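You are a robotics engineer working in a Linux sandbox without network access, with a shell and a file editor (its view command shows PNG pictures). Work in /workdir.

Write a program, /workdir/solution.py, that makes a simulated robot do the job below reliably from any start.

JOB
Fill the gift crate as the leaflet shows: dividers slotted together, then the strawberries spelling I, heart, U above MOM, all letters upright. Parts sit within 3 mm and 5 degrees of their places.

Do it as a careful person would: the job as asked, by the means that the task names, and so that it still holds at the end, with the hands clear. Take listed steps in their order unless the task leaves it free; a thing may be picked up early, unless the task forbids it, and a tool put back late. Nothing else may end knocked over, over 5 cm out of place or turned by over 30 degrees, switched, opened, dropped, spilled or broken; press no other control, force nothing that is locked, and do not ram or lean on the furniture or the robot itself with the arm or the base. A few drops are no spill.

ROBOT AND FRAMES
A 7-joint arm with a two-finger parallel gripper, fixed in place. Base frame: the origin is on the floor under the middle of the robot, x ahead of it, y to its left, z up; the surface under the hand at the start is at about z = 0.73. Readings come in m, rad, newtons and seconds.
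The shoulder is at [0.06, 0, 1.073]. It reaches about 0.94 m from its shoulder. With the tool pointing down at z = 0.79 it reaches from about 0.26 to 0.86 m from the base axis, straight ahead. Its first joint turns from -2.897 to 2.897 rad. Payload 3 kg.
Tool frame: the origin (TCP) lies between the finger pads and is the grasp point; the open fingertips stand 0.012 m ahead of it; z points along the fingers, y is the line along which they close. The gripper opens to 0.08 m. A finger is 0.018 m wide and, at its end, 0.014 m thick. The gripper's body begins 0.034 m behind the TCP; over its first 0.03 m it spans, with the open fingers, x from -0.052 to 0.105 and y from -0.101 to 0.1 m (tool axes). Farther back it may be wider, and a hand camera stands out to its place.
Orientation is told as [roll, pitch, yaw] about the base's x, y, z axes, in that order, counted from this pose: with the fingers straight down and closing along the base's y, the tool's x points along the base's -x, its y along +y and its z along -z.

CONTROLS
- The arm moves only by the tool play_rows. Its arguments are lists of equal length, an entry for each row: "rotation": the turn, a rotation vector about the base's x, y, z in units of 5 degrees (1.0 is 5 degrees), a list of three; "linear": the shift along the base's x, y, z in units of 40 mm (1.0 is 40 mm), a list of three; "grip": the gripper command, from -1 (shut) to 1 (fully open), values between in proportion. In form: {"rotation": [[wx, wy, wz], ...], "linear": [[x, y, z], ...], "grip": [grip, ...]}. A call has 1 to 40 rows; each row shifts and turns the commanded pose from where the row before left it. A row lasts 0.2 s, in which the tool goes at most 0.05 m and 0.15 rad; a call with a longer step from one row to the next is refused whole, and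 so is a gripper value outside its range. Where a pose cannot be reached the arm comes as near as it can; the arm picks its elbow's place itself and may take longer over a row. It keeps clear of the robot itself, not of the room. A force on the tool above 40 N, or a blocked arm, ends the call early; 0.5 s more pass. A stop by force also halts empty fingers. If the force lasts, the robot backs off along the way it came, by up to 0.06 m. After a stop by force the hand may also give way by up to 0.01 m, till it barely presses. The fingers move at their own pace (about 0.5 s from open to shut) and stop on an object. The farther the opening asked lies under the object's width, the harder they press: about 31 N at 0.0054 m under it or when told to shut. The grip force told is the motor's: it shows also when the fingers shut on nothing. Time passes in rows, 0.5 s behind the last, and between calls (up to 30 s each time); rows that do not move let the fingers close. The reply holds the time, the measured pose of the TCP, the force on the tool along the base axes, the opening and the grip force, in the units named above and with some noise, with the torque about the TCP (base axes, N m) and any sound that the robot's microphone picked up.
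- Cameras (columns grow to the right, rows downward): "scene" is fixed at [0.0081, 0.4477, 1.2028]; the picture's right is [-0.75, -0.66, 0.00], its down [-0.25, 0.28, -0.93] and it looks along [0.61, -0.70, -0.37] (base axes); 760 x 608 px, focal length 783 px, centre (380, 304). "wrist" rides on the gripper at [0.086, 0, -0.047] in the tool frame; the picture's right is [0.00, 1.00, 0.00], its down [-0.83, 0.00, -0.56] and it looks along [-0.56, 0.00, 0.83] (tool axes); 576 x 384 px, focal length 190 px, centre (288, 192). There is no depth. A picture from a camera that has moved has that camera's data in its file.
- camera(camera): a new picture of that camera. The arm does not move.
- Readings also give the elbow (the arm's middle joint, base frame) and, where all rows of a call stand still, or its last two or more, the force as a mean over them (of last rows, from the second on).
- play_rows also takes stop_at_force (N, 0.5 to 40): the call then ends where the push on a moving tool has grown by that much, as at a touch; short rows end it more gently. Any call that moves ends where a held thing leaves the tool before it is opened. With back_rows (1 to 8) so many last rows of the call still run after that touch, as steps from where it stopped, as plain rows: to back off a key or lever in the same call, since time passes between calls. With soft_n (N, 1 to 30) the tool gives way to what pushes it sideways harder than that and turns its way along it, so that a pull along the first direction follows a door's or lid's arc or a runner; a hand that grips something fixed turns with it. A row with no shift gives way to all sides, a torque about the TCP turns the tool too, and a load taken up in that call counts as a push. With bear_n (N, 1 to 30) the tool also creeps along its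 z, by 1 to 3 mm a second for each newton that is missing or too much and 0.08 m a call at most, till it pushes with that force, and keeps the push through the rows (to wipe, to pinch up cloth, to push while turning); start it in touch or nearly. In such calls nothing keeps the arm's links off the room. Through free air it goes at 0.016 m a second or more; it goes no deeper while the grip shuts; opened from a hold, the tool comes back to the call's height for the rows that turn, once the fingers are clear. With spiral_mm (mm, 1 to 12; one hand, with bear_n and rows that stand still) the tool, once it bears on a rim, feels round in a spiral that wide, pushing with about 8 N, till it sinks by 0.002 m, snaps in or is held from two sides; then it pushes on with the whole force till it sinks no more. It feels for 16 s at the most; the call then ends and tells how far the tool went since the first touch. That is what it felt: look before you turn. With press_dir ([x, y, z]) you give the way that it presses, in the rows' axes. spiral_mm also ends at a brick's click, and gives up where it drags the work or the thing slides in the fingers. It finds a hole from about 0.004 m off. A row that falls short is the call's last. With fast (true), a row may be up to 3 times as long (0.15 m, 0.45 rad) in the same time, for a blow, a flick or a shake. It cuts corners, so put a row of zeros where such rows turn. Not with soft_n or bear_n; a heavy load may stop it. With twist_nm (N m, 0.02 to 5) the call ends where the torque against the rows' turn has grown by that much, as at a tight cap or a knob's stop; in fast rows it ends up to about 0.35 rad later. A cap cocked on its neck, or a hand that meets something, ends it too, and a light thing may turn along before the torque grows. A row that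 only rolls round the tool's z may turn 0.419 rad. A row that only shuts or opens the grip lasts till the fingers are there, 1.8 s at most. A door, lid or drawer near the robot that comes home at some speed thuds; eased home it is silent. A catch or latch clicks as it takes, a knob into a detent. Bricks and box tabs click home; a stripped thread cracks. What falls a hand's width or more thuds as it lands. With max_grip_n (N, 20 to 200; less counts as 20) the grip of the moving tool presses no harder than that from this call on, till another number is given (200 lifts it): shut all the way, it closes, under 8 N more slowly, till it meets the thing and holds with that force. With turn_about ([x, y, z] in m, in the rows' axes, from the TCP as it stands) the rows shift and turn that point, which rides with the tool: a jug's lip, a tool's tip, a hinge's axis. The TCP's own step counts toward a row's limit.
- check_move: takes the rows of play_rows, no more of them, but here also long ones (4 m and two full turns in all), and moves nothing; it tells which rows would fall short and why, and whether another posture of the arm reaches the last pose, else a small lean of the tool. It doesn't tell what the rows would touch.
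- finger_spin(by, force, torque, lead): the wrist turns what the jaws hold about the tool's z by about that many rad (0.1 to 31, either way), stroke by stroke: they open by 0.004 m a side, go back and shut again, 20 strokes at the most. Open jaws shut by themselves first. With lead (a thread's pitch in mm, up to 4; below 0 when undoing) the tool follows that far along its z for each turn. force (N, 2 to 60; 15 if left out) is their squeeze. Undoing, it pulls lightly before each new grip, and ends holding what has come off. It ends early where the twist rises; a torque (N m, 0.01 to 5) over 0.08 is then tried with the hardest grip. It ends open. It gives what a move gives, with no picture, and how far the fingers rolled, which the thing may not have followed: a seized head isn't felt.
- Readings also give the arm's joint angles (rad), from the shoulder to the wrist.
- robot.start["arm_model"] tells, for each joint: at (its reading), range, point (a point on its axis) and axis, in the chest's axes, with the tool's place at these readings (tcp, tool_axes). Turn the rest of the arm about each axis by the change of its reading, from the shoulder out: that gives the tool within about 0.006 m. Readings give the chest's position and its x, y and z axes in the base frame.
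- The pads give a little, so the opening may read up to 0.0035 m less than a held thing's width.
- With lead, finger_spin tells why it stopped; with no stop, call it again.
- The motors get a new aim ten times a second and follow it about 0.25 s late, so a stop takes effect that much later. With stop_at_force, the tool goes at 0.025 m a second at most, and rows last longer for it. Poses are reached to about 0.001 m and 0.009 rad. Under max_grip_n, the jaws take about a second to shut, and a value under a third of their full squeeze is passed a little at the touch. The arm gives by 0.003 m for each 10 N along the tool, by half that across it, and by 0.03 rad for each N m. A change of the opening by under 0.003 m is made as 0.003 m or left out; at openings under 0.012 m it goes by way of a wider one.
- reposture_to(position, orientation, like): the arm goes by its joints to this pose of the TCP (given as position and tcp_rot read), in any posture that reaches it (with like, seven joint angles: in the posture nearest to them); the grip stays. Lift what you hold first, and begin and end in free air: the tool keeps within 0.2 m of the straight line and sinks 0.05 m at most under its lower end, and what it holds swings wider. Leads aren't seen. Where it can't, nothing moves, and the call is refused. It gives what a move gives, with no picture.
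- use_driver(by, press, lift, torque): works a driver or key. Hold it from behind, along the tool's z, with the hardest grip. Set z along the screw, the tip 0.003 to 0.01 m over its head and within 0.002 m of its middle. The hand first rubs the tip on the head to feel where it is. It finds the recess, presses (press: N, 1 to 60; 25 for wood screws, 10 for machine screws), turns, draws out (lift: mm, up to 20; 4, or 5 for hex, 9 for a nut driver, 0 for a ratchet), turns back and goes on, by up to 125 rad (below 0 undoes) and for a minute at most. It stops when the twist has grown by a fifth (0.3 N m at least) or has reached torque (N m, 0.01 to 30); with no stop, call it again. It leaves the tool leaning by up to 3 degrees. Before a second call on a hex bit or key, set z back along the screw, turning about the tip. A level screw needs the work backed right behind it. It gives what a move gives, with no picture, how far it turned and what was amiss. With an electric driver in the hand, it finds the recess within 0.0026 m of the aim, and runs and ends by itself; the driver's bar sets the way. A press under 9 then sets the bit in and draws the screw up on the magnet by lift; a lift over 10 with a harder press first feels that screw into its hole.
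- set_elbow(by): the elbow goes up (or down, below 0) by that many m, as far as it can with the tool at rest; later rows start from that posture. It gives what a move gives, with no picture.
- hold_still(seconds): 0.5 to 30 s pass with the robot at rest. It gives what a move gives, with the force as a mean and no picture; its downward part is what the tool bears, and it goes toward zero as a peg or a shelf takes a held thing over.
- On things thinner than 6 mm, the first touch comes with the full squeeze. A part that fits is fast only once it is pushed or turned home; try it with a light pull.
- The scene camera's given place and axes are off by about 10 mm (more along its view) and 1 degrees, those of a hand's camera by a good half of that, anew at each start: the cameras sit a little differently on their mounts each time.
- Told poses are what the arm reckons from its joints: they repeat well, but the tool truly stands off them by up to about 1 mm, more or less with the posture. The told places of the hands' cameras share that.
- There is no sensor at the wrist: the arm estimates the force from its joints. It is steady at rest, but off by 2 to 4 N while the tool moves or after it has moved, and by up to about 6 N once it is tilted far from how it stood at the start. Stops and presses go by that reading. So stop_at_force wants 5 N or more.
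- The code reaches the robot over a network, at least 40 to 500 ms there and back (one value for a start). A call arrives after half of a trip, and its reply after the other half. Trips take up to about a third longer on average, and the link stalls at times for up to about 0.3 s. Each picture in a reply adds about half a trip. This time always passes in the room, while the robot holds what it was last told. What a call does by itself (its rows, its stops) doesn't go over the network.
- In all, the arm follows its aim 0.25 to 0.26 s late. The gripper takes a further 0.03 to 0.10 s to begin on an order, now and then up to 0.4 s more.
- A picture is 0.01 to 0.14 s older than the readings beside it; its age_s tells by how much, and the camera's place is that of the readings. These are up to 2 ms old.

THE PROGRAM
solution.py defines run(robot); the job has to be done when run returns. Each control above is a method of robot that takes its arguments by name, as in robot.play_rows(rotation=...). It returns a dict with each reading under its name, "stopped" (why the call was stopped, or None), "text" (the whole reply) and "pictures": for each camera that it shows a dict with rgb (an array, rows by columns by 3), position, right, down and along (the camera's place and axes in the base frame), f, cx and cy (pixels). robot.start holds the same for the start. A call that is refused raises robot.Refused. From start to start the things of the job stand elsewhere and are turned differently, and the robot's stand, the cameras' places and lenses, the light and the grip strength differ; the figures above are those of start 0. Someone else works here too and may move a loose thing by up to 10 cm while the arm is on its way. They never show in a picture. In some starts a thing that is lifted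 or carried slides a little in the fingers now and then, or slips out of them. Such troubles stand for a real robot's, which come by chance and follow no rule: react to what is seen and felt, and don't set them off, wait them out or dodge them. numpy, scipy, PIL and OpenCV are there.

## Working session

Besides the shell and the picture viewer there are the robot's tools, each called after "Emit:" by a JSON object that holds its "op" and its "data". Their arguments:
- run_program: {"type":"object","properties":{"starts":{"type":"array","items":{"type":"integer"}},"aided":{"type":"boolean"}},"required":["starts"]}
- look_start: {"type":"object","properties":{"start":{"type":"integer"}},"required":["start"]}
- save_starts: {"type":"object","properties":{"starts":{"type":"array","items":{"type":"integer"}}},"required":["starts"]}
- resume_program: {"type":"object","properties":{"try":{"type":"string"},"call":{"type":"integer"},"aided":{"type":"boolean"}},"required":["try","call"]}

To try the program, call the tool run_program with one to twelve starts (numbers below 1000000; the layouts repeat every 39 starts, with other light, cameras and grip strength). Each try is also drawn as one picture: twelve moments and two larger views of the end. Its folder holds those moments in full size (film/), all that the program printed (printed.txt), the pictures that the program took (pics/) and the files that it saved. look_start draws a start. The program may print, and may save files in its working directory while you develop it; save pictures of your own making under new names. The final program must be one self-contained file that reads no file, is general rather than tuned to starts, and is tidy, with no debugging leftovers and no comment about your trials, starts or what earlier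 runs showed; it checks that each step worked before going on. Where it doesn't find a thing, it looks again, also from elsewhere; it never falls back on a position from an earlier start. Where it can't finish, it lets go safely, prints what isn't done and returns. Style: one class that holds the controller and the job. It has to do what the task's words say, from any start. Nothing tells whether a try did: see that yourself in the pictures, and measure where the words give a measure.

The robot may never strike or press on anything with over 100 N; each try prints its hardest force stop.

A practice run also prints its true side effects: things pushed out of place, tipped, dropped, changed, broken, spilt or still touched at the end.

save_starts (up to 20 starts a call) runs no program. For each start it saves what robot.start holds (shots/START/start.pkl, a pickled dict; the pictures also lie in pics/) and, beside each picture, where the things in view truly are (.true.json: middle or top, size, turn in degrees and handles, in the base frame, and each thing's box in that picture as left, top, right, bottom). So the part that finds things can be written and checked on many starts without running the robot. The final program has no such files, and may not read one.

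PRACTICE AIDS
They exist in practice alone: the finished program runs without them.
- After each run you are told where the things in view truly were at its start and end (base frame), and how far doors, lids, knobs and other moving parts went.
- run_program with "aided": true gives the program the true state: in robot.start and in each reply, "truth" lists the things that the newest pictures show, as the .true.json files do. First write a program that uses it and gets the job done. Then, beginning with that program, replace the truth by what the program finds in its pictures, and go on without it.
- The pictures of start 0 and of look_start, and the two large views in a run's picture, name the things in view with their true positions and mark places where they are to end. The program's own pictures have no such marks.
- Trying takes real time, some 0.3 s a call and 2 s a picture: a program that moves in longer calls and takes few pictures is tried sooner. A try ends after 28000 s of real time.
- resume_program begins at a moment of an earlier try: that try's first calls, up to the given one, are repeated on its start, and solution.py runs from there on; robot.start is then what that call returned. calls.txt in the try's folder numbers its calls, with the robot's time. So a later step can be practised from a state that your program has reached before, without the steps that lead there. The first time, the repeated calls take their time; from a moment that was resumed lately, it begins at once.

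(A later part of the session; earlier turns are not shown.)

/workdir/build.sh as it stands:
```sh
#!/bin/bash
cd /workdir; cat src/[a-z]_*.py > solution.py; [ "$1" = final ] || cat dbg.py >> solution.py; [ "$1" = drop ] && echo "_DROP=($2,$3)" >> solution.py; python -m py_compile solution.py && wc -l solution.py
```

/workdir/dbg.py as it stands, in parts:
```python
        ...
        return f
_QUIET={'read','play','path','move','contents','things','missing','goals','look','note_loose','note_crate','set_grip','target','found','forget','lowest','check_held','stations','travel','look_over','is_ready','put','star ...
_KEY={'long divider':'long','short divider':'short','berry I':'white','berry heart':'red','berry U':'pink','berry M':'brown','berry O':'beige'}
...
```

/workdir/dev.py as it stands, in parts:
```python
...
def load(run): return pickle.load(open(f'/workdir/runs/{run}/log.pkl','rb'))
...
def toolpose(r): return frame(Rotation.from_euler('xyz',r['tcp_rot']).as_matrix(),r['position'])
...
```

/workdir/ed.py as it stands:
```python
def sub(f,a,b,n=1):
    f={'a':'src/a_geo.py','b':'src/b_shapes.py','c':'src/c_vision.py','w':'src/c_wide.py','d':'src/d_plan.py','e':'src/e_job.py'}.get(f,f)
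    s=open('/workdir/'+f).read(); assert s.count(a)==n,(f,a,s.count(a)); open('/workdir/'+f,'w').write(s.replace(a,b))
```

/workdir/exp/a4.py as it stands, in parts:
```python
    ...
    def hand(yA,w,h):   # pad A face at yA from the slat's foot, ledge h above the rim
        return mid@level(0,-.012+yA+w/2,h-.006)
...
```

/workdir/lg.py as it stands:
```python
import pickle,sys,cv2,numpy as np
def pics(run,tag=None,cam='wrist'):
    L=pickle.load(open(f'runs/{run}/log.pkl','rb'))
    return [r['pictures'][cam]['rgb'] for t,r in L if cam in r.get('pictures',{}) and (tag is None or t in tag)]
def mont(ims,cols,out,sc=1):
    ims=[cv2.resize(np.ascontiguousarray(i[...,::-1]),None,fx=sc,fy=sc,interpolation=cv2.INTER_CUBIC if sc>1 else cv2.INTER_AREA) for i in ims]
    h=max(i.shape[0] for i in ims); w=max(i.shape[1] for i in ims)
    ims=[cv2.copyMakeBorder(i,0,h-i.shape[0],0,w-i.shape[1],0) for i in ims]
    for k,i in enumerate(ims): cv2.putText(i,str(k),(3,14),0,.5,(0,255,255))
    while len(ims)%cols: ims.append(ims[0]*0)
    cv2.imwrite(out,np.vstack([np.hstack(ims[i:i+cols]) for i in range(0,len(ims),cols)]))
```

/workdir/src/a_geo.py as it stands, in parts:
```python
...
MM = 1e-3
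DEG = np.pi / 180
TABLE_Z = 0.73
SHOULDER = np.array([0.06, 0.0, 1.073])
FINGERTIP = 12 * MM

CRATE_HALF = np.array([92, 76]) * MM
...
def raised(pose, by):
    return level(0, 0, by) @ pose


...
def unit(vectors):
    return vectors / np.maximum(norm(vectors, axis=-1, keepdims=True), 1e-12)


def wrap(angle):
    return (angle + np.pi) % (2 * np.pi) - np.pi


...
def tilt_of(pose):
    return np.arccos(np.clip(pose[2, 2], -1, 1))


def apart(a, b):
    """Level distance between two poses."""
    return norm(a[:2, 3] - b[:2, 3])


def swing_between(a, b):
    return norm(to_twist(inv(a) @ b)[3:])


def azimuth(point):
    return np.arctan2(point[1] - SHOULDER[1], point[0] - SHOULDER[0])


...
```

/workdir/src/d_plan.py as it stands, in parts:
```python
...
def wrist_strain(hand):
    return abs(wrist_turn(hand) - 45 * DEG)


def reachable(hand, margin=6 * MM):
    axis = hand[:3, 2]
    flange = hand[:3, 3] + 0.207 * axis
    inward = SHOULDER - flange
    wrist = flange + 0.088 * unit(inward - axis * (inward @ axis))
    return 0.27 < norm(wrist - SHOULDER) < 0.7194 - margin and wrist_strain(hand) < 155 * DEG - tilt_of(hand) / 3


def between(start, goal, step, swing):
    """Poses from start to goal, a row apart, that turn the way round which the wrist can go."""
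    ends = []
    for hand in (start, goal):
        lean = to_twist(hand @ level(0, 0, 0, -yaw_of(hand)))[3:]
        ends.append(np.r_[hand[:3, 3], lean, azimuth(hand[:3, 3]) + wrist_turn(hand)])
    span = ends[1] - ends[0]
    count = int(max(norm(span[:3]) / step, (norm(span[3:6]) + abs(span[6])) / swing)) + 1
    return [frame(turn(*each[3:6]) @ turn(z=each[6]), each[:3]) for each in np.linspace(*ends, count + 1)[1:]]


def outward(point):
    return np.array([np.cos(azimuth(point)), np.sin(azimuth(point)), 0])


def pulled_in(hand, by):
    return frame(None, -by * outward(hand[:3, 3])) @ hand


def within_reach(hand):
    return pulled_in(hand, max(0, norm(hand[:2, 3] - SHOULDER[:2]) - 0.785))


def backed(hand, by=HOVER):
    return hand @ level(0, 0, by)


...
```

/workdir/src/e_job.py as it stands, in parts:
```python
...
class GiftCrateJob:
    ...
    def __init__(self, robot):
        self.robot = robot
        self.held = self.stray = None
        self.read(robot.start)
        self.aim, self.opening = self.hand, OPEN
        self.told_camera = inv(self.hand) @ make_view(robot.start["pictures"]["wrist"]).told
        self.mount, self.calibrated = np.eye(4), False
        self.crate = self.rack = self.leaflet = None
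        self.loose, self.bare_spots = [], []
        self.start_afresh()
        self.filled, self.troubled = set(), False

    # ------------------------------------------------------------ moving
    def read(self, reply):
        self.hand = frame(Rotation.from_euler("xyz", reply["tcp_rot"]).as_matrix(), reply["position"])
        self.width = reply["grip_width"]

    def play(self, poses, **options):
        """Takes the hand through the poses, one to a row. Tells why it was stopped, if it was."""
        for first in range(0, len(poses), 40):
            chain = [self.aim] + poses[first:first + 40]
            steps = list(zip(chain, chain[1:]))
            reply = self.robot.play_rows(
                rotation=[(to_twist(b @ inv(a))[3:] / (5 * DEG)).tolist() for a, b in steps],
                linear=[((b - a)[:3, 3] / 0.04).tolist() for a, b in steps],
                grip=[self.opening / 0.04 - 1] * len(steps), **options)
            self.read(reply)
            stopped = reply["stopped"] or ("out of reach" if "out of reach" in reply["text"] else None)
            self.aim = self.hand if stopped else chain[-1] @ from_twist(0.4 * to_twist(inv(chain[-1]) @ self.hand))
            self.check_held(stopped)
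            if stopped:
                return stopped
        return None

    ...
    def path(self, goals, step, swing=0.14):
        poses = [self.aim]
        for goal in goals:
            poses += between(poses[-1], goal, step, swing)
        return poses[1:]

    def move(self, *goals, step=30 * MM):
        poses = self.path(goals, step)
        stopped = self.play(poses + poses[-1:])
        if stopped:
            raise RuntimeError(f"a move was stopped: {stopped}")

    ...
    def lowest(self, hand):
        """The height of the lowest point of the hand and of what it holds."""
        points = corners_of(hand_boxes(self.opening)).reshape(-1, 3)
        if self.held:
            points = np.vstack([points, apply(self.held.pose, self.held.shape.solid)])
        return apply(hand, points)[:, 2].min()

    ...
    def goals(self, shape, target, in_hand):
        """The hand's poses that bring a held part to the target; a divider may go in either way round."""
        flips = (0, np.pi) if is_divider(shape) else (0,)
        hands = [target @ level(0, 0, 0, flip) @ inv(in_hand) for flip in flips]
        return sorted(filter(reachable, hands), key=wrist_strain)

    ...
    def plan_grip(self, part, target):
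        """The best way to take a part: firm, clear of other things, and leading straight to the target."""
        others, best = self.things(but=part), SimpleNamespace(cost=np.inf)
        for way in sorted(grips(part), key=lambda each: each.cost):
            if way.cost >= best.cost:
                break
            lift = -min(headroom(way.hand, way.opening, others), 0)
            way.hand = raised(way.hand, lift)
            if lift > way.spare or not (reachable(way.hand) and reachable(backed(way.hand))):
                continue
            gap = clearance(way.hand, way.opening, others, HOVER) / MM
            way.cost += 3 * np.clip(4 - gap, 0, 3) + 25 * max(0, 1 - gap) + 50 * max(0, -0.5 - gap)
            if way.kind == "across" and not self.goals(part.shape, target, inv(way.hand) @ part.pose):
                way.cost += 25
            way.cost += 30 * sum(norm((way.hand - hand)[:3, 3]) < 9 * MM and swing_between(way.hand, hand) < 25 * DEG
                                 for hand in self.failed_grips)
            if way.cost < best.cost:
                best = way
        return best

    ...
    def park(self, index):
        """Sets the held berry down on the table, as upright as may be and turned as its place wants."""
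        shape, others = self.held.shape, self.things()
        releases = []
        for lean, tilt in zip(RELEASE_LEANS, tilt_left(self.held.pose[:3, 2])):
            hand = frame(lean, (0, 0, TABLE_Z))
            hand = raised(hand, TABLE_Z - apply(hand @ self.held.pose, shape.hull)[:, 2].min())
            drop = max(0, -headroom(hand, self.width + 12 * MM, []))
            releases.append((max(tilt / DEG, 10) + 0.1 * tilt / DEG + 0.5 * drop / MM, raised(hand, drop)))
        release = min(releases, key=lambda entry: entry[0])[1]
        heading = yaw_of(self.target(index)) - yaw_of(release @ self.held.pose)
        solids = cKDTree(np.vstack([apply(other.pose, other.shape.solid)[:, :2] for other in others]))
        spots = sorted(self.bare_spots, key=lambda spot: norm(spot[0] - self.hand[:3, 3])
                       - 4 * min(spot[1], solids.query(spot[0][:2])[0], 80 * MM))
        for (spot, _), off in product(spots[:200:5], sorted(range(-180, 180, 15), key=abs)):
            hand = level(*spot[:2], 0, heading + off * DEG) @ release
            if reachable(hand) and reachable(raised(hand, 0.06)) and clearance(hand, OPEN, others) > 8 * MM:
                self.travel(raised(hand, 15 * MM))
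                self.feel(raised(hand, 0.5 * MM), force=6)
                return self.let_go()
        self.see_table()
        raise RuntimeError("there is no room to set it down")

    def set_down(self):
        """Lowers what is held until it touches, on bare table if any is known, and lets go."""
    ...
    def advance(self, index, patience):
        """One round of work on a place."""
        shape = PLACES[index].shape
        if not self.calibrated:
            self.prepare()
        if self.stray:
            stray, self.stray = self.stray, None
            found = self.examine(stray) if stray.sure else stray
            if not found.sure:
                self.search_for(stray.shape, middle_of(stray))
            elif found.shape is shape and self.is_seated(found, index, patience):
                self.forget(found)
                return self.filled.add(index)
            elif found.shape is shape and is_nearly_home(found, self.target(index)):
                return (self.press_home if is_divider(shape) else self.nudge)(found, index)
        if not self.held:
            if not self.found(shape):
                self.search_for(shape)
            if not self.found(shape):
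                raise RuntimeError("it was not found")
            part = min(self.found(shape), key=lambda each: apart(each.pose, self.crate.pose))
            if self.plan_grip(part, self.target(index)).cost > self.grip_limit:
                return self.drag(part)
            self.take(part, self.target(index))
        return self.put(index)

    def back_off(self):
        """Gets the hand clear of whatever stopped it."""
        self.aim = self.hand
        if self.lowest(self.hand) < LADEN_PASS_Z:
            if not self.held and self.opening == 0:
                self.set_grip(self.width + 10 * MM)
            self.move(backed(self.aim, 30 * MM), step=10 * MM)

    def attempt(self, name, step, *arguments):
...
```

Emit:
{"op": "resume_program", "data": {"try": "025_start23", "call": 42, "aided": true}}

```text
start 23: the program ran to its end; ended at 257 s after 98 calls; force stops 0; side effects: none; picture: runs/026_start23/film.png
truly, at the start (base frame, m): gift crate middle [0.57, -0.15, 0.745], turned -12.0 degrees; long divider middle [0.661, 0.095, 0.75], turned -90.0 degrees; short divider middle [0.581, 0.095, 0.75], turned -90.0 degrees; short divider middle [0.621, 0.095, 0.75], turned -90.0 degrees; white letter strawberry middle [0.512, -0.408, 0.749], turned -154.0 degrees; red heart strawberry middle [0.608, -0.334, 0.753], turned -107.0 degrees; pink letter strawberry middle [0.687, -0.329, 0.752], turned -79.0 degrees; brown letter strawberry middle [0.691, -0.4, 0.753], turned -99.0 degrees; beige letter strawberry middle [0.72, -0.474, 0.753], turned -66.0 degrees; brown letter strawberry middle [0.623, -0.442, 0.753], turned -167.0 degrees; divider rack middle [0.621, 0.095, 0.738], turned -90.0 degrees
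truly, at the end (base frame, m): gift crate middle [0.572, -0.149, 0.745], turned -13.0 degrees; long divider middle [0.572, -0.149, 0.748], turned 167.0 degrees; short divider middle [0.545, -0.143, 0.748], turned -103.0 degrees; short divider middle [0.6, -0.155, 0.748], turned -103.0 degrees; white letter strawberry middle [0.512, -0.408, 0.749], turned -154.0 degrees; red heart strawberry middle [0.608, -0.334, 0.753], turned -107.0 degrees; pink letter strawberry middle [0.687, -0.329, 0.752], turned -79.0 degrees; brown letter strawberry middle [0.691, -0.4, 0.753], turned -99.0 degrees; beige letter strawberry middle [0.72, -0.474, 0.753], turned -66.0 degrees; brown letter strawberry middle [0.623, -0.442, 0.753], turned -167.0 degrees; divider rack middle [0.621, 0.095, 0.738], turned -90.0 degrees; crate leaflet middle [0.889, -0.147, 0.863], turned -87.0 degrees; baking tray middle [0.65, -0.402, 0.735], turned -87.0 degrees
The crate is filled.
ERR 0,-0,0/0 -0,-0,0/0 0,-1,0/0
calls 98 pics 27 cpu 9
```

```bash
cd /workdir; ./build.sh drop 0 0.3
```

```text
1966 solution.py
```

Emit:
{"op": "run_program", "data": {"starts": [24,25,26,27,28], "aided": true}}

```text
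start 24: the program ran to its end; ended at 599 s after 329 calls; force stops 0; side effects: none; picture: runs/027_start24/film.png
truly, at the start (base frame, m): gift crate middle [0.487, 0.385, 0.745], turned 20.0 degrees; long divider middle [0.4, 0.605, 0.75], turned -45.0 degrees; short divider middle [0.344, 0.549, 0.75], turned -45.0 degrees; short divider middle [0.372, 0.577, 0.75], turned -45.0 degrees; white letter strawberry middle [0.738, 0.185, 0.753], turned -93.0 degrees; red heart strawberry middle [0.571, 0.237, 0.749], turned -136.0 degrees; pink letter strawberry middle [0.709, 0.351, 0.752], turned -39.0 degrees; brown letter strawberry middle [0.757, 0.299, 0.753], turned -59.0 degrees; beige letter strawberry middle [0.804, 0.248, 0.753], turned -25.0 degrees; brown letter strawberry middle [0.698, 0.245, 0.753], turned -42.0 degrees; baking tray middle [0.726, 0.271, 0.735], turned -47.0 degrees; divider rack middle [0.372, 0.577, 0.738], turned -45.0 degrees
truly, at the end (base frame, m): gift crate middle [0.489, 0.392, 0.745], turned 20.0 degrees; long divider middle [0.489, 0.392, 0.748], turned -160.0 degrees; short divider middle [0.463, 0.382, 0.748], turned -70.0 degrees; short divider middle [0.515, 0.401, 0.748], turned -70.0 degrees; white letter strawberry middle [0.424, 0.405, 0.755], turned 20.0 degrees; red heart strawberry middle [0.477, 0.425, 0.755], turned 21.0 degrees; pink letter strawberry middle [0.529, 0.445, 0.754], turned 19.0 degrees; brown letter strawberry middle [0.552, 0.379, 0.755], turned 21.0 degrees; beige letter strawberry middle [0.5, 0.362, 0.755], turned 20.0 degrees; brown letter strawberry middle [0.447, 0.343, 0.755], turned 20.0 degrees; divider rack middle [0.372, 0.577, 0.738], turned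 -45.0 degrees; baking tray middle [0.726, 0.271, 0.735], turned -47.0 degrees; crate leaflet middle [0.735, 0.626, 0.863], turned -40.0 degrees
berry I: it slipped out of the fingers
berry I: it slipped out of the fingers
berry U: it is no longer where it was
berry M: it slipped out of the fingers
berry O: it slipped out of the fingers
berry O: the fingers missed it
The crate is filled.
ERR 0,-0,0/0 -1,-0,0/0 -0,0,0/0 -1,-1,0/0 0,0,0/1 -0,1,0/-1 -0,1,0/0 0,1,0/0 -1,-1,0/1
calls 329 pics 99 cpu 71

start 25: the program ran to its end; ended at 831 s after 429 calls; force stops 0; side effects: none; picture: runs/027_start25/film.png
truly, at the start (base frame, m): gift crate middle [0.616, -0.06, 0.745], turned 113.0 degrees; long divider middle [0.67, 0.179, 0.75], turned -100.0 degrees; short divider middle [0.592, 0.192, 0.75], turned -100.0 degrees; short divider middle [0.631, 0.186, 0.75], turned -100.0 degrees; white letter strawberry middle [0.597, -0.415, 0.753], turned -76.0 degrees; red heart strawberry middle [0.513, -0.267, 0.749], turned 60.0 degrees; pink letter strawberry middle [0.678, -0.275, 0.752], turned -82.0 degrees; brown letter strawberry middle [0.677, -0.345, 0.753], turned -102.0 degrees; beige letter strawberry middle [0.677, -0.414, 0.753], turned -68.0 degrees; brown letter strawberry middle [0.594, -0.291, 0.753], turned 164.0 degrees; baking tray middle [0.636, -0.345, 0.735], turned -90.0 degrees
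truly, at the end (base frame, m): gift crate middle [0.617, -0.059, 0.745], turned 114.0 degrees; long divider middle [0.617, -0.06, 0.748], turned -66.0 degrees; short divider middle [0.628, -0.085, 0.748], turned -156.0 degrees; short divider middle [0.606, -0.034, 0.748], turned -156.0 degrees; white letter strawberry middle [0.627, 0.006, 0.755], turned -66.0 degrees; red heart strawberry middle [0.649, -0.044, 0.755], turned -64.0 degrees; pink letter strawberry middle [0.507, -0.184, 0.753], turned -76.0 degrees; brown letter strawberry middle [0.565, -0.02, 0.755], turned -65.0 degrees; beige letter strawberry middle [0.588, -0.072, 0.755], turned -66.0 degrees; brown letter strawberry middle [0.61, -0.123, 0.755], turned -66.0 degrees; crate leaflet middle [0.898, -0.112, 0.863], turned -86.0 degrees; divider rack middle [0.631, 0.186, 0.738], turned -100.0 degrees; baking tray middle [0.636, -0.345, 0.735], turned -90.0 degrees
berry heart: it slipped out of the fingers
berry U: it slipped out of the fingers
berry U: it slipped out of the fingers
berry U: a move was stopped: out of reach
berry U: a move was stopped: out of reach
berry U: a move was stopped: out of reach
berry U: a move was stopped: out of reach
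berry U: a move was stopped: out of reach
berry U: a move was stopped: out of reach
berry U: a move was stopped: out of reach
berry U: a move was stopped: out of reach
berry U: a move was stopped: out of reach
berry U: a move was stopped: out of reach
berry U: a move was stopped: out of reach
berry U: a move was stopped: out of reach
berry U: a move was stopped: out of reach
berry U: a move was stopped: out of reach
berry U: a move was stopped: out of reach
berry U: a move was stopped: out of reach
berry U: a move was stopped: out of reach
berry U: a move was stopped: out of reach
berry U: a move was stopped: out of reach
berry U: a move was stopped: out of reach
berry U: a move was stopped: out of reach
berry U: a move was stopped: out of reach
berry M: a move was stopped: out of reach
berry M: it slipped out of the fingers
berry M: it slipped out of the fingers
berry M: it slipped out of the fingers
berry M: it slipped out of the fingers
Not in place: berry U.
ERR 1,-0,0/0 0,-1,0/0 -1,-0,0/0 1,1,0/0 -1,0,0/2 13,-186,-22/-10t69 -1,1,0/1 0,1,0/0 -0,1,0/0
calls 429 pics 124 cpu 128

start 26: the program ran to its end; ended at 508 s after 311 calls; force stops 0; side effects: letter is still touched; picture: runs/027_start26/film.png
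truly, at the start (base frame, m): gift crate middle [0.449, 0.406, 0.745], turned 26.0 degrees; long divider middle [0.365, 0.641, 0.75], turned -45.0 degrees; short divider middle [0.308, 0.584, 0.75], turned -45.0 degrees; short divider middle [0.337, 0.612, 0.75], turned -45.0 degrees; white letter strawberry middle [0.716, 0.2, 0.753], turned -31.0 degrees; red heart strawberry middle [0.617, 0.298, 0.753], turned -65.0 degrees; pink letter strawberry middle [0.673, 0.355, 0.752], turned -37.0 degrees; brown letter strawberry middle [0.723, 0.306, 0.753], turned -57.0 degrees; beige letter strawberry middle [0.786, 0.247, 0.753], turned 115.0 degrees; brown letter strawberry middle [0.579, 0.222, 0.749], turned 139.0 degrees; divider rack middle [0.337, 0.612, 0.738], turned -45.0 degrees
truly, at the end (base frame, m): gift crate middle [0.449, 0.406, 0.745], turned 26.0 degrees; long divider middle [0.449, 0.406, 0.748], turned -154.0 degrees; short divider middle [0.424, 0.395, 0.748], turned -64.0 degrees; short divider middle [0.474, 0.418, 0.748], turned -64.0 degrees; white letter strawberry middle [0.381, 0.414, 0.755], turned 28.0 degrees; red heart strawberry middle [0.452, 0.406, 0.925], turned -110.0 degrees; pink letter strawberry middle [0.673, 0.355, 0.752], turned -37.0 degrees; brown letter strawberry middle [0.723, 0.306, 0.753], turned -57.0 degrees; beige letter strawberry middle [0.786, 0.247, 0.753], turned 115.0 degrees; brown letter strawberry middle [0.579, 0.222, 0.749], turned 139.0 degrees; divider rack middle [0.336, 0.612, 0.738], turned -44.0 degrees; crate leaflet middle [0.708, 0.582, 0.863], turned -41.0 degrees; baking tray middle [0.694, 0.276, 0.735], turned -45.0 degrees
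as stopped: out of reach
berry M: a move was stopped: out of reach
berry M: a move was stopped: out of reach
berry M: a move was stopped: out of reach
berry M: a move was stopped: out of reach
berry O: a move was stopped: out of reach
berry O: a move was stopped: out of reach
berry O: a move was stopped: out of reach
berry O: a move was stopped: out of reach
berry O: a move was stopped: out of reach
berry O: a move was stopped: out of reach
berry O: a move was stopped: out of reach
berry O: a move was stopped: out of reach
berry O: a move was stopped: out of reach
berry O: a move was stopped: out of reach
berry O: a move was stopped: out of reach
berry O: a move was stopped: out of reach
berry O: a move was stopped: out of reach
berry O: a move was stopped: out of reach
berry O: a move was stopped: out of reach
berry O: a move was stopped: out of reach
berry O: a move was stopped: out of reach
berry O: a move was stopped: out of reach
berry O: a move was stopped: out of reach
berry O: a move was stopped: out of reach
berry O: a move was stopped: out of reach
berry O: a move was stopped: out of reach
berry O: a move was stopped: out of reach
berry O: a move was stopped: out of reach
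berry O: a move was stopped: out of reach
berry M: a move was stopped: out of reach
berry M: a move was stopped: out of reach
berry M: a move was stopped: out of reach
berry M: a move was stopped: out of reach
berry M: a move was stopped: out of reach
berry M: a move was stopped: out of reach
berry M: a move was stopped: out of reach
berry M: a move was stopped: out of reach
berry M: a move was stopped: out of reach
berry M: a move was stopped: out of reach
berry M: a move was stopped: out of reach
berry M: a move was stopped: out of reach
berry M: a move was stopped: out of reach
berry M: a move was stopped: out of reach
berry M: a move was stopped: out of reach
berry M: a move was stopped: out of reach
berry M: a move was stopped: out of reach
berry M: a move was stopped: out of reach
berry M: a move was stopped: out of reach
berry M: a move was stopped: out of reach
berry M: a move was stopped: out of reach
berry M: a move was stopped: out of reach
berry M: a move was stopped: out of reach
berry M: a move was stopped: out of reach
berry M: a move was stopped: out of reach
Not in place: berry heart, berry U, berry M, berry O, berry M.
ERR 0,0,0/0 1,-1,0/0 -0,0,0/0 -2,2,0/2 3,-36,155/-137t86 123,-179,-2/-63 92,-189,-6/113 233,-258,-2/89 -20,-189,-6/113
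calls 311 pics 56 cpu 47

start 27: the program ran to its end; ended at 464 s after 206 calls; force stops 0; side effects: none; picture: runs/027_start27/film.png
truly, at the start (base frame, m): gift crate middle [0.634, -0.021, 0.745], turned 62.0 degrees; long divider middle [0.664, 0.206, 0.75], turned -91.0 degrees; short divider middle [0.584, 0.208, 0.75], turned -91.0 degrees; short divider middle [0.624, 0.207, 0.75], turned -91.0 degrees; white letter strawberry middle [0.512, -0.242, 0.749], turned -147.0 degrees; red heart strawberry middle [0.608, -0.234, 0.753], turned -108.0 degrees; pink letter strawberry middle [0.688, -0.231, 0.752], turned -80.0 degrees; brown letter strawberry middle [0.691, -0.301, 0.753], turned -100.0 degrees; beige letter strawberry middle [0.712, -0.373, 0.753], turned -62.0 degrees; brown letter strawberry middle [0.611, -0.304, 0.753], turned -83.0 degrees; baking tray middle [0.649, -0.302, 0.735], turned -88.0 degrees
truly, at the end (base frame, m): gift crate middle [0.641, -0.02, 0.745], turned 62.0 degrees; long divider middle [0.641, -0.02, 0.748], turned -118.0 degrees; short divider middle [0.627, -0.045, 0.748], turned 152.0 degrees; short divider middle [0.654, 0.004, 0.748], turned 152.0 degrees; white letter strawberry middle [0.698, 0.013, 0.755], turned -116.0 degrees; red heart strawberry middle [0.673, -0.036, 0.755], turned -116.0 degrees; pink letter strawberry middle [0.645, -0.086, 0.754], turned -118.0 degrees; brown letter strawberry middle [0.639, 0.045, 0.755], turned -117.0 degrees; beige letter strawberry middle [0.612, -0.005, 0.755], turned -118.0 degrees; brown letter strawberry middle [0.586, -0.054, 0.755], turned -117.0 degrees; crate leaflet middle [0.912, 0.006, 0.863], turned -95.0 degrees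; divider rack middle [0.627, 0.207, 0.738], turned -92.0 degrees; baking tray middle [0.649, -0.302, 0.735], turned -88.0 degrees
The crate is filled.
ERR 0,-0,0/0 0,-1,0/0 -1,-1,0/0 0,-0,0/2 -1,1,0/2 0,-0,0/0 -0,1,0/1 0,0,0/0 -0,0,0/1
calls 206 pics 62 cpu 27

start 28: the program ran to its end; ended at 413 s after 229 calls; force stops 0; side effects: none; picture: runs/027_start28/film.png
truly, at the start (base frame, m): gift crate middle [0.553, -0.078, 0.745], turned 74.0 degrees; long divider middle [0.668, 0.214, 0.75], turned -87.0 degrees; short divider middle [0.588, 0.209, 0.75], turned -87.0 degrees; short divider middle [0.628, 0.212, 0.75], turned -87.0 degrees; white letter strawberry middle [0.513, -0.293, 0.749], turned 173.0 degrees; red heart strawberry middle [0.614, -0.279, 0.753], turned -109.0 degrees; pink letter strawberry middle [0.694, -0.277, 0.752], turned -81.0 degrees; brown letter strawberry middle [0.694, -0.348, 0.753], turned -101.0 degrees; beige letter strawberry middle [0.695, -0.417, 0.753], turned -67.0 degrees; brown letter strawberry middle [0.623, -0.404, 0.753], turned 171.0 degrees; divider rack middle [0.628, 0.212, 0.738], turned -87.0 degrees; crate leaflet middle [0.891, -0.018, 0.863], turned -91.0 degrees
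truly, at the end (base frame, m): gift crate middle [0.553, -0.079, 0.745], turned 74.0 degrees; long divider middle [0.553, -0.079, 0.748], turned -106.0 degrees; short divider middle [0.561, -0.052, 0.748], turned 164.0 degrees; short divider middle [0.546, -0.105, 0.748], turned 164.0 degrees; white letter strawberry middle [0.602, -0.035, 0.755], turned -105.0 degrees; red heart strawberry middle [0.587, -0.088, 0.755], turned -105.0 degrees; pink letter strawberry middle [0.571, -0.143, 0.754], turned -106.0 degrees; brown letter strawberry middle [0.537, -0.016, 0.755], turned -106.0 degrees; beige letter strawberry middle [0.522, -0.069, 0.755], turned -106.0 degrees; brown letter strawberry middle [0.505, -0.123, 0.755], turned -106.0 degrees; baking tray middle [0.653, -0.348, 0.735], turned -89.0 degrees; crate leaflet middle [0.891, -0.018, 0.863], turned -91.0 degrees; divider rack middle [0.628, 0.212, 0.738], turned -86.0 degrees
berry O: it slipped out of the fingers
The crate is filled.
ERR -0,0,0/0 0,0,0/0 0,1,0/0 0,-0,0/1 -1,0,0/1 1,-0,0/0 -0,0,0/0 -1,0,0/0 -0,-1,0/0
calls 229 pics 69 cpu 31
```

```bash
cd /workdir; for r in 027_start25 027_start26; do echo == $r; n=$(grep -n -m1 'out of reach\|REACH' runs/$r/trace.txt | cut -d: -f1); sed -n "$((n-16)),$((n+10))p" runs/$r/trace.txt | cut -c1-190 | sed 's/^ *//'; done
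```

```text
== 027_start25
take(berry U<522.7 -168.7 755.2 y-35.6 t124.1> q0.68 e0.73 m0.60, <670.7 -96.6 735.5 y-66.3 t0.0>)
grip(berry U<522.7 -168.7 755.2 y-35.6 t124.1> q0.68 e0.73 m0.60, <670.7 -96.6 735.5 y-66.3 t0.0>)
plan_grip(berry U<522.7 -168.7 755.2 y-35.6 t124.1> q0.68 e0.73 m0.60, <670.7 -96.6 735.5 y-66.3 t0.0>) = pinch c46 o66 <532.8 -183.8 757.0 y90.0 t20.0>
#193 t385 play_rows rows 9 -> [532.3, -199.9, 802.1] y90.1 w66.0 gf0 F[2.0, -2.0, -1.0]  
#194 PIC 60
see_part(view, berry U<522.7 -168.7 755.2 y-35.6 t124.1> q0.68 e0.73 m0.60) = berry U<522.7 -168.7 755.2 y-35.6 t124.1> q0.68 e0.73 m0.60 TRUTH d[-0.7, -0.6, -0.2] tilt123 dyaw2
plan_grip(berry U<522.7 -168.7 755.2 y-35.6 t124.1> q0.68 e0.73 m0.60, <670.7 -96.6 735.5 y-66.3 t0.0>) = pinch c46 o66 <532.8 -183.8 757.0 y90.0 t20.0>
#195 t388 play_rows rows 2 -> [532.2, -199.9, 802.1] y90.1 w66.0 gf0 F[2.0, -2.0, -1.0]  
#196 t389 play_rows rows 2 -> [532.8, -194.0, 785.2] y90.1 w66.0 gf0 F[0.0, -3.0, 1.0]  
feel(<532.8 -183.8 757.0 y90.0 t20.0>)
#197 t391 play_rows rows 8 -> [533.2, -183.6, 756.9] y89.6 w66.0 gf0 F[-0.0, -3.0, 1.0]  
= -0.0001
#198 t392 play_rows rows 2 -> [533.5, -183.9, 758.7] y89.6 w49.9 gf17 F[-0.0, -4.0, 6.0]  
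= pinch c46 o66 <532.8 -183.8 757.0 y90.0 t20.0>
#199 t394 play_rows rows 4 -> [532.8, -183.5, 768.6] y89.9 w45.8 gf17 F[0.0, -2.0, 0.0]  
park(5)
#200 t399 play_rows rows 24 -> [505.5, -180.6, 820.1] y134.3 w45.8 gf18 F[-1.0, -2.0, -1.0] REACH 
!! park: RuntimeError('a move was stopped: out of reach')
back_off()
park(5)
#201 t400 play_rows rows 7 -> [506.5, -181.0, 821.0] y134.3 w45.8 gf18 F[-0.0, -3.0, 1.0] REACH 
!! park: RuntimeError('a move was stopped: out of reach')
back_off()
park(5)
#202 t401 play_rows rows 7 -> [506.4, -181.1, 821.9] y135.3 w45.8 gf18 F[-2.0, -4.0, 2.0] REACH 
!! park: RuntimeError('a move was stopped: out of reach')
back_off()
== 027_start26
take(berry heart<643.7 307.0 750.1 y-125.9 t70.2> q0.68 e0.71 m0.60, <433.3 436.2 736.1 y26.0 t0.1>)
grip(berry heart<643.7 307.0 750.1 y-125.9 t70.2> q0.68 e0.71 m0.60, <433.3 436.2 736.1 y26.0 t0.1>)
plan_grip(berry heart<643.7 307.0 750.1 y-125.9 t70.2> q0.68 e0.71 m0.60, <433.3 436.2 736.1 y26.0 t0.1>) = pinch c19 o65 <643.7 290.1 759.8 y60.0 t0.0>
#167 t337 play_rows rows 11 -> [643.9, 290.4, 808.1] y60.2 w64.7 gf0 F[0.0, 1.0, 1.0]  
#168 PIC 51
see_part(view, berry heart<643.7 307.0 750.1 y-125.9 t70.2> q0.68 e0.71 m0.60) = berry heart<643.7 307.0 750.1 y-125.9 t70.2> q0.68 e0.71 m0.60 TRUTH d[-0.5, 0.0, 0.1] tilt70 dyaw-0
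plan_grip(berry heart<643.7 307.0 750.1 y-125.9 t70.2> q0.68 e0.71 m0.60, <433.3 436.2 736.1 y26.0 t0.1>) = pinch c19 o65 <643.7 290.1 759.8 y60.0 t0.0>
#169 t339 play_rows rows 2 -> [643.9, 290.3, 808.1] y60.2 w64.7 gf0 F[0.0, 1.0, 1.0]  
#170 t340 play_rows rows 2 -> [643.8, 289.1, 789.7] y60.2 w64.7 gf0 F[1.0, 0.0, 2.0]  
feel(<643.7 290.1 759.8 y60.0 t0.0>)
#171 t343 play_rows rows 8 -> [643.9, 288.7, 759.4] y59.8 w64.7 gf0 F[1.0, 0.0, 1.0]  
= -0.0004
#172 t345 play_rows rows 2 -> [644.2, 289.0, 760.3] y59.8 w48.5 gf18 F[1.0, 0.0, 4.0]  
= pinch c19 o65 <643.7 290.1 759.8 y60.0 t0.0>
#173 t346 play_rows rows 4 -> [643.9, 289.4, 771.7] y59.8 w47.7 gf16 F[0.0, 0.0, 0.0]  
park(4)
#174 t354 play_rows rows 30 -> [622.3, 120.9, 826.3] y178.6 w47.7 gf16 F[1.0, 1.0, -0.0] REACH 
!! park: RuntimeError('a move was stopped: out of reach')
back_off()
park(4)
#175 t355 play_rows rows 3 -> [621.7, 120.9, 822.7] y180.0 w47.7 gf17 F[1.0, 1.0, 0.0] REACH 
!! park: RuntimeError('a move was stopped: out of reach')
back_off()
park(4)
#176 t356 play_rows rows 3 -> [621.8, 119.9, 819.2] y-179.5 w47.7 gf17 F[2.0, 2.0, -2.0] REACH 
!! park: RuntimeError('a move was stopped: out of reach')
back_off()
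```

```bash
cd /workdir; python - <<'E'
import pickle
for r in ('027_start25','027_start26'):
    L=pickle.load(open(f'runs/{r}/log.pkl','rb')); k=0
    for t,x in L:
        if t=='play_rows' and 'out of reach' in x['text']:
            print(x['text'][:700].replace('\n',' | ')); k+=1
            if k>1: break
print([k for k in x])
print(L[0][1]['arm_model'])
E
```

```text
time: 399.0 | position: [0.5055, -0.1806, 0.8201] | tcp_rot: [-0.299, 0.888, 2.344] | force: [-0.8, -1.5, -1.1] | wrist_torque: [0.1, 0.09, 0.27] | grip_width: 0.0458 | gripper_force: 17.6 | joint angles: [-1.986, 1.229, 1.169, 2.606, -2.855, 0.852, -1.204] | elbow: [0.005, -0.313, 1.1491] | out of reach, approached as far as the arm can: row 19 (row 19: joint 5 at its end (1 is at the shoulder); short by 0.002 m and 0.105 rad) | joints allow a turn about the tool's z of: [3.491, -2.443] | chest position: [0.0001, -0.0001, 1.073] | chest axes: [[1.0, 0.0, 0.0], [0.0, 1.0, 0.0], [0.0, 0.0, 1.0]]
time: 400.0 | position: [0.5065, -0.181, 0.821] | tcp_rot: [-0.298, 0.886, 2.344] | force: [-0.5, -3.2, 0.9] | wrist_torque: [0.24, 0.28, 0.32] | grip_width: 0.0458 | gripper_force: 17.9 | joint angles: [-1.962, 1.18, 1.173, 2.601, -2.848, 0.836, -1.155] | elbow: [0.0139, -0.3101, 1.164] | out of reach, approached as far as the arm can: row 2 (row 2: joint 5 at its end (1 is at the shoulder); short by 0.003 m and 0.087 rad) | joints allow a turn about the tool's z of: [3.491, -2.618] | chest position: [0.0001, -0.0001, 1.073] | chest axes: [[1.0, 0.0, 0.0], [0.0, 1.0, 0.0], [0.0, 0.0, 1.0]]
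time: 353.6 | position: [0.6223, 0.1209, 0.8263] | tcp_rot: [-0.307, 0.998, 3.117] | force: [1.2, 0.8, -0.2] | wrist_torque: [-0.06, 0.02, 0.24] | grip_width: 0.0477 | gripper_force: 16.0 | joint angles: [-1.386, 1.726, 1.197, 2.307, -2.855, 0.709, -1.801] | elbow: [0.1921, -0.288, 0.9941] | out of reach, approached as far as the arm can: row 28 (row 28: joint 2, 5 at its end (1 is at the shoulder); short by 0.012 m and 0.017 rad) | joints allow a turn about the tool's z of: [3.84, -1.92] | chest position: [0.0, 0.0001, 1.0731] | chest axes: [[1.0, -0.0001, 0.0], [0.0001, 1.0, 0.0], [0.0, 0.0, 1.0]]
time: 354.6 | position: [0.6217, 0.1209, 0.8227] | tcp_rot: [-0.291, 0.996, 3.142] | force: [1.2, 1.0, 0.1] | wrist_torque: [-0.11, -0.02, 0.21] | grip_width: 0.0477 | gripper_force: 16.6 | joint angles: [-1.381, 1.717, 1.19, 2.3, -2.855, 0.698, -1.805] | elbow: [0.1939, -0.288, 0.996] | out of reach, approached as far as the arm can: row 1 (row 1: joint 2, 5 at its end (1 is at the shoulder); short by 0.015 m and 0.035 rad) | joints allow a turn about the tool's z of: [3.84, -1.92] | chest position: [0.0, 0.0001, 1.0731] | chest axes: [[1.0, 0.0, 0.0], [0.0, 1.0, 0.0], [0.0, 0.0, 1.0]]
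['stopped', 'text', 'time', 'position', 'tcp_rot', 'force', 'wrist_torque', 'grip_width', 'gripper_force', 'joint angles', 'elbow', 'out of reach, approached as far as the arm can', "joints allow a turn about the tool's z of", 'chest position', 'chest axes', 'truth', 'pictures']
{'at': [0.95068, -0.17, 0.00227, 2.30139, 0.0007, 1.00897, 0.95365], 'range': [[-2.86234, 2.86234], [-1.72788, 1.72788], [-2.86234, 2.86234], [0.10472, 3.03687], [-2.86234, 2.86234], [-0.57596, 3.12414], [-3.64774, 2.07694]], 'point': [[0.06, 0.0, 0.0], [0.06, 0.0, 0.0], [0.0289, -0.0435, 0.3114], [0.076, 0.0228, 0.3254], [0.2899, 0.3236, 0.1912], [0.2899, 0.3236, 0.1912], [0.341, 0.3954, 0.0843]], 'axis': [[0.0, 0.0, 1.0], [-0.8138, 0.5811, 0.0], [-0.0983, -0.1377, 0.9856], [-0.8151, 0.5793, -0.0004], [0.4908, 0.6903, -0.5316], [-0.8149, 0.5796, 0.0002], [0.0007, 0.0012, -1.0]], 'slides': [False, False, False, False, False, False, False], 'tcp': [0.341, 0.3956, -0.0157], 'tool_axes': [[-1.0, 0.0011, -0.0007], [0.0011, 1.0, 0.0012], [0.0007, 0.0012, -1.0]]}
```

```bash
cd /workdir; cat > t24.py <<'E'
from dev import *
def model(hand):
    axis = hand[:3, 2]; flange = hand[:3, 3] + 0.207 * axis; forearm=outward(flange)
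    for _ in range(3):
        ahead = unit(forearm - axis * (forearm @ axis)); wrist = flange - 0.088 * ahead; span = norm(wrist - SHOULDER)
        dip = np.arcsin((SHOULDER - wrist)[2] / span) + np.arccos(min(1,(span**2 + 0.3928**2 - 0.3266**2) / (2*span*0.3928))) + 12*DEG
        out=outward(wrist); forearm = np.cos(dip) * out - [0,0,np.sin(dip)]
    n=np.sin(dip)*out+[0,0,np.cos(dip)]
    return span, axis@n, np.arctan2(axis@np.cross([0,0,1],out),axis@n), np.arccos(-axis@forearm), np.arctan2(ahead@hand[:3,1],ahead@hand[:3,0])
for run in ('027_start24','027_start25','027_start26'):
    last=None; k=0
    for t,r in load(run):
        if t=='play_rows':
            h=toolpose(r)
            if tilt_of(h)>24*DEG and (last is None or swing_between(h,last)>.3) and k<9:
                last=h; k+=1; print(run[-2:],'tilt %.0f'%(tilt_of(h)/DEG),np.round(model(h),2),np.round(r['joint angles'],2),'REACH'*('out of reach' in r['text']))
E
python t24.py; ./tr.sh 027_start24 0 400 | grep -A14 'DEV' | cut -c1-140 | grep -v 'plan_grip\|^[0-9/]* grip\|see_part\|= -0\.\|= 0\.00' | head -70
```

```text
24 tilt 60 [ 0.59  0.92 -0.39  1.6   0.26] [0.04 0.86 0.28 1.72 0.22 1.54 0.38] 
24 tilt 25 [ 0.53  0.05 -0.68  0.07 -0.88] [ 0.1   0.74  0.26  1.91 -0.72  0.11 -0.48] 
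25 tilt 65 [ 0.35 -0.76  2.63  1.05 -0.06] [-0.54  0.45  0.27  2.63 -2.66  1.12 -0.15] 
25 tilt 53 [ 0.37 -0.56  3.09  0.6   0.21] [-1.99  1.23  1.17  2.61 -2.86  0.85 -1.2 ] REACH
25 tilt 65 [ 0.35 -0.77  2.65  1.06 -0.06] [-1.39  0.77  0.88  2.66 -2.86  1.31 -0.58] 
25 tilt 38 [ 0.61  0.91 -0.34  1.31 -0.  ] [-1.01  0.84  0.21  1.61  0.19  1.28  0.09] 
25 tilt 25 [ 0.35 -0.31  3.11  0.32  1.21] [-0.04  0.46 -0.47  2.62 -0.4  -0.36  1.17] 
25 tilt 60 [ 0.54  0.87 -0.5   1.47  0.28] [-1.32  0.82  0.51  1.94  0.18  1.37  0.51] 
26 tilt 59 [ 0.45 -0.56 -2.93  0.61  0.31] [-1.39  1.73  1.2   2.31 -2.86  0.71 -1.8 ] REACH
106/32 #106 t193 play_rows rows 5 -> [699.6, 220.9, 814.0] y10 w79 gf0 F[1.0, -1.0, -1.0] DEV DROP the held thing left the tool
106/32 !! aim_at: ('it slipped out of the fingers')
106/32 !! set_berry: ('it slipped out of the fingers')
106/32 search_for(I, [0.689, 0.218, 0.801])
112/35 see_berries (heart<569 236 731> q0.95, M<696 243 734> q0.93, M<755 297 733> q0.92, I<719 198 734> q0.88, O<805 247 731> q0.67, U<708 
119/36 set_berry(3)
121/37 see_held I<424 403 777 y20 t0> q0.79 inhand [0.0, -8.3, -29.8, 1.5, -1.0, 0.4] TRUTH d[-0.4, -1.1, -0.0] tilt2 dyaw0
131/40 = I<425 402 735 y19 t0> q0.76 e0.82 m0.65 TRUTH d[-0.0, -1.7, -0.3] tilt0 dyaw-1
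--
185/55 #185 t334 play_rows rows 10 -> [530.7, 313.9, 808.0] y89 w79 gf0 F[-0.0, -0.0, -0.0] DEV DROP the held thing left the tool
185/55 !! aim_at: ('it slipped out of the fingers')
185/55 !! set_berry: ('it slipped out of the fingers')
185/55 search_for(M, [0.531, 0.306, 0.798])
191/58 see_berries (M<755 297 733> q0.92, O<805 247 731> q0.67)
191/58 = M<557 292 742 y-18 t64> q0.76 e0.68 m0.93 TRUTH d[-1.4, -0.6, -0.5] tilt71 dyaw-7
197/61 = M<557 291 744 y-19 t68> q0.73 e0.65 m0.86 TRUTH d[-1.1, -1.1, 0.5] tilt71 dyaw-3
204/62 park(6)
--
241/71 #241 t440 play_rows rows 8 -> [674.1, 302.1, 807.6] y83 w80 gf0 F[-0.0, -0.0, -0.0] DEV DROP the held thing left the tool
241/71 !! aim_at: ('it slipped out of the fingers')
241/71 !! set_berry: ('it slipped out of the fingers')
241/71 search_for(O, [0.673, 0.294, 0.798])
247/74 see_berries (M<755 298 733> q0.95, O<705 283 731> q0.86)
```

```bash
cd /workdir; cat > e6.py <<'E'
from ed import sub
s=open('src/d_plan.py').read()
a=s.index('def reachable('); b=s.index('def between(')
s=s[:a]+'''def reachable(hand):
    """Whether the arm, with its elbow up, can hold the hand so, and without folding its wrist over."""
    axis = hand[:3, 2]
    flange = hand[:3, 3] + 0.207 * axis
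    forearm = outward(flange)
    for _ in range(3):
        ahead = unit(forearm - axis * (forearm @ axis))
        wrist = flange - 0.088 * ahead
        span = norm(wrist - SHOULDER)
        opening = np.arccos(min(1, (span ** 2 + FOREARM ** 2 - UPPER_ARM ** 2) / (2 * span * FOREARM)))
        dip = np.arcsin((SHOULDER - wrist)[2] / span) + opening + 12 * DEG
        forearm = np.cos(dip) * outward(wrist) - [0, 0, np.sin(dip)]
    unfolded = axis @ (np.sin(dip) * outward(wrist) + [0, 0, np.cos(dip)]) > 0.1 or tilt_of(hand) < 10 * DEG
    last_joint = wrap(np.arctan2(-ahead @ hand[:3, 1], ahead @ hand[:3, 0]) - 45 * DEG)
    return bool(0.27 < span < UPPER_ARM + FOREARM - 6 * MM and unfolded
                and max(abs(last_joint), wrist_strain(hand)) < 155 * DEG - tilt_of(hand) / 4)


'''+s[b:]
open('src/d_plan.py','w').write(s)
sub('a','FINGERTIP = 12 * MM\n','UPPER_ARM, FOREARM = 0.3266, 0.3928\nFINGERTIP = 12 * MM\n')
sub('e','''        if stopped:
            raise RuntimeError(f"a move was stopped: {stopped}")
''','''        if stopped == "out of reach":
            self.beyond_reach.append(goals[-1])
            self.cramped = True
        if stopped:
            raise RuntimeError(f"a move was stopped: {stopped}")

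    def can_reach(self, hand):
        return reachable(hand) and not any(swing_between(hand, other) < 25 * DEG and apart(hand, other)
                                           < 0.015 + 0.2 * tilt_of(other) for other in self.beyond_reach)

    def unfold(self):
        """Brings the arm back to its usual posture, with the hand upright and well over the table."""
        self.cramped = False
        self.play(self.path([raised(self.aim, max(0, TABLE_Z + 0.15 - self.lowest(self.aim)))], 20 * MM))
        x, y, _ = within_reach(pulled_in(self.hand, 0.03))[:3, 3]
        heading = azimuth((x, y))
        self.read(self.robot.reposture_to(position=[x, y, TABLE_Z + 0.25], orientation=[0, 0, heading],
                                          like=[heading, 0, 0, 2.1, 0, 1, 0]))
        self.aim = self.hand
''')
sub('e','''        self.filled, self.troubled = set(), False
''','''        self.filled, self.beyond_reach = set(), []
        self.troubled = self.cramped = False
''')
sub('e','''            self.move(backed(self.aim, 30 * MM), step=10 * MM)
''','''            self.play(self.path([backed(self.aim, 30 * MM)], 10 * MM))
        if self.cramped:
            self.unfold()
''')
sub('e','return sorted(filter(reachable, hands), key=wrist_strain)','return sorted(filter(self.can_reach, hands), key=wrist_strain)')
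sub('e','not (reachable(way.hand) and reachable(backed(way.hand)))','not (self.can_reach(way.hand) and self.can_reach(backed(way.hand)))')
sub('e','if reachable(hand) and reachable(raised(hand, 0.06)) and','if self.can_reach(hand) and reachable(raised(hand, 0.06)) and')
sub('e','''        if self.stray:
            stray, self.stray = self.stray, None
''','''        if self.held and self.held.shape is not shape:
            return self.set_down()
        if self.stray:
            stray, self.stray = self.stray, None
''')
sub('dbg.py',"'put','start_afresh'","'put','can_reach','start_afresh'")
E
python e6.py; ./tr.sh 027_start25 0 600 | grep -A400 'fill(6)' | cut -c1-150 | grep -v '^[0-9/]* grip\|see_part\|= -0\.\|= 0\.00' | head -75
```

```text
221/60 fill(6)
221/60 park(6)
222/60 #222 t420 play_rows rows 8 -> [495.4, -175.5, 829.2] y137 w45 gf18 F[-1.0, -4.0, 0.0] REACH
222/60 !! park: ('a move was stopped: out of reach')
222/60 park(6)
232/63 plan_grip across c1 o50 <593 -297 760 y-103 t0>
232/63 plan_grip across c1 o50 <593 -297 760 y-103 t0>
234/64 plan_grip across c1 o50 <591 -297 762 y-106 t0>
239/64 set_berry(6)
240/64 #240 t455 play_rows rows 21 -> [589.4, -275.0, 808.6] y-95 w9 gf0 F[1.0, -2.0, 0.0] stopped in row 4: the held thing left the tool; the command
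240/64 !! aim_at: ('it slipped out of the fingers')
240/64 !! set_berry: ('it slipped out of the fingers')
240/64 search_for(M, [0.59, -0.268, 0.798])
246/67 see_berries (M<676 -345 733> q0.90, U<489 -186 747> q0.69 e0.74 m0.59, O<677 -421 729> q0.75, M<690 -369 731> q0.31)
252/70 plan_grip pinch c22 o64 <614 -327 762 y-140 t0>
252/70 plan_grip pinch c22 o64 <614 -327 762 y-140 t0>
254/71 plan_grip pinch c22 o64 <614 -327 762 y-140 t0>
259/71 park(6)
260/71 #260 t498 play_rows rows 21 -> [580.7, -340.4, 813.2] y-124 w32 gf0 F[0.0, -2.0, 0.0] stopped in row 7: the held thing left the tool; the comma
260/71 !! park: ('it slipped out of the fingers')
260/71 search_for(M, [0.583, -0.332, 0.807])
266/74 see_berries (M<675 -344 734> q0.93, O<684 -414 732> q0.79, U<489 -186 747> q0.69 e0.74 m0.59)
272/77 plan_grip pinch c20 o66 <604 -324 762 y-90 t20>
272/77 plan_grip pinch c20 o66 <604 -324 762 y-90 t20>
274/78 plan_grip pinch c20 o66 <604 -324 762 y-90 t20>
279/78 park(6)
289/81 is_seated False off 369.5mm 2.8deg rel [293.1, -225.4, -5.8, -2.4]
289/81 plan_grip across c0 o50 <683 -346 761 y-12 t0>
289/81 plan_grip across c0 o50 <683 -346 761 y-12 t0>
291/82 plan_grip across c0 o50 <683 -346 762 y-12 t0>
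296/82 set_berry(6)
298/83 see_held M<564 -19 779 y-66 t0> q0.86 inhand [-0.6, -7.2, -26.8, 0.8, -0.3, -0.2] TRUTH d[-0.6, -0.5, -0.0] tilt1 dyaw-1
308/86 = M<563 -20 735 y-65 t0> q0.84 e0.85 m0.82 TRUTH d[-0.3, 0.1, -0.5] tilt0 dyaw0
308/86 is_seated True off 1.4mm 1.3deg rel [-1.2, 0.7, 0.0, 1.3]
308/86 fill(7)
308/86 plan_grip across c1 o50 <677 -411 759 y158 t0>
308/86 plan_grip across c1 o50 <677 -411 759 y158 t0>
310/87 plan_grip across c0 o50 <682 -411 760 y22 t0>
312/88 plan_grip across c0 o50 <682 -411 760 y22 t0>
317/88 set_berry(7)
319/89 see_held O<586 -71 780 y-66 t0> q0.80 inhand [-0.8, -7.1, -26.5, -0.9, 0.1, -0.1] TRUTH d[-0.4, -0.0, -0.7] tilt1 dyaw-1
329/92 = O<586 -72 735 y-66 t0> q0.78 e0.88 m0.61 TRUTH d[-1.0, -0.1, -0.4] tilt0 dyaw-0
329/92 is_seated True off 0.3mm 0.1deg rel [-0.2, 0.2, 0.0, 0.1]
329/92 fill(8)
329/92 plan_grip across c0 o50 <482 -377 756 y21 t0>
329/92 plan_grip across c0 o50 <482 -377 756 y21 t0>
331/93 plan_grip across c0 o50 <482 -377 756 y21 t0>
336/93 set_berry(8)
337/93 #337 t648 play_rows rows 9 -> [560.5, -227.8, 808.3] y22 w79 gf0 F[1.0, -1.0, 0.0] DEV DROP the held thing left the tool
337/93 !! aim_at: ('it slipped out of the fingers')
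337/93 !! set_berry: ('it slipped out of the fingers')
337/93 search_for(M, [0.553, -0.231, 0.799])
343/96 see_berries (U<489 -186 747> q0.69 e0.74 m0.59, M<680 -249 731> q0.37)
349/99 plan_grip pinch c34 o62 <511 -219 759 y-67 t24>
349/99 plan_grip pinch c34 o62 <511 -219 759 y-67 t24>
351/100 plan_grip pinch c34 o62 <511 -219 759 y-67 t24>
356/100 park(8)
357/100 #357 t692 play_rows rows 17 -> [499.5, -223.0, 813.6] y-69 w22 gf0 F[-0.0, 0.0, 0.0] stopped in row 4: the held thing left the tool; the comma
357/100 !! park: ('it slipped out of the fingers')
357/100 search_for(M, [0.501, -0.225, 0.802])
363/103 see_berries (U<489 -186 747> q0.69 e0.74 m0.59, M<561 -423 731> q0.30)
369/106 plan_grip pinch c20 o62 <513 -241 758 y-50 t0>
369/106 plan_grip pinch c20 o62 <513 -241 758 y-50 t0>
371/107 plan_grip pinch c20 o62 <513 -241 758 y-50 t0>
376/107 park(8)
386/110 is_seated False off 224.5mm 1.9deg rel [35.7, -222.1, -6.2, 0.2]
386/110 plan_grip across c0 o50 <426 -242 756 y23 t0>
386/110 plan_grip across c0 o50 <426 -242 756 y23 t0>
388/111 plan_grip across c0 o50 <426 -242 756 y23 t0>
393/111 set_berry(8)
395/112 see_held M<607 -123 780 y-66 t0> q0.78 inhand [-0.8, -8.3, -26.3, -1.5, 0.0, -0.0] TRUTH d[-1.7, -0.2, 0.2] tilt2 dyaw-1
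405/115 = M<610 -122 735 y-65 t0> q0.86 e0.87 m0.85 TRUTH d[-1.1, 0.5, -0.1] tilt0 dyaw0
405/115 is_seated False off 2.1mm 0.7deg rel [-0.4, 2.0, 0.0, 0.7]
405/115 nudge(M<610 -122 735 y-65 t0> q0.86 e0.87 m0.85, 8)
405/115 plan_grip across c29 o43 <617 -119 772 y24 t0>
```

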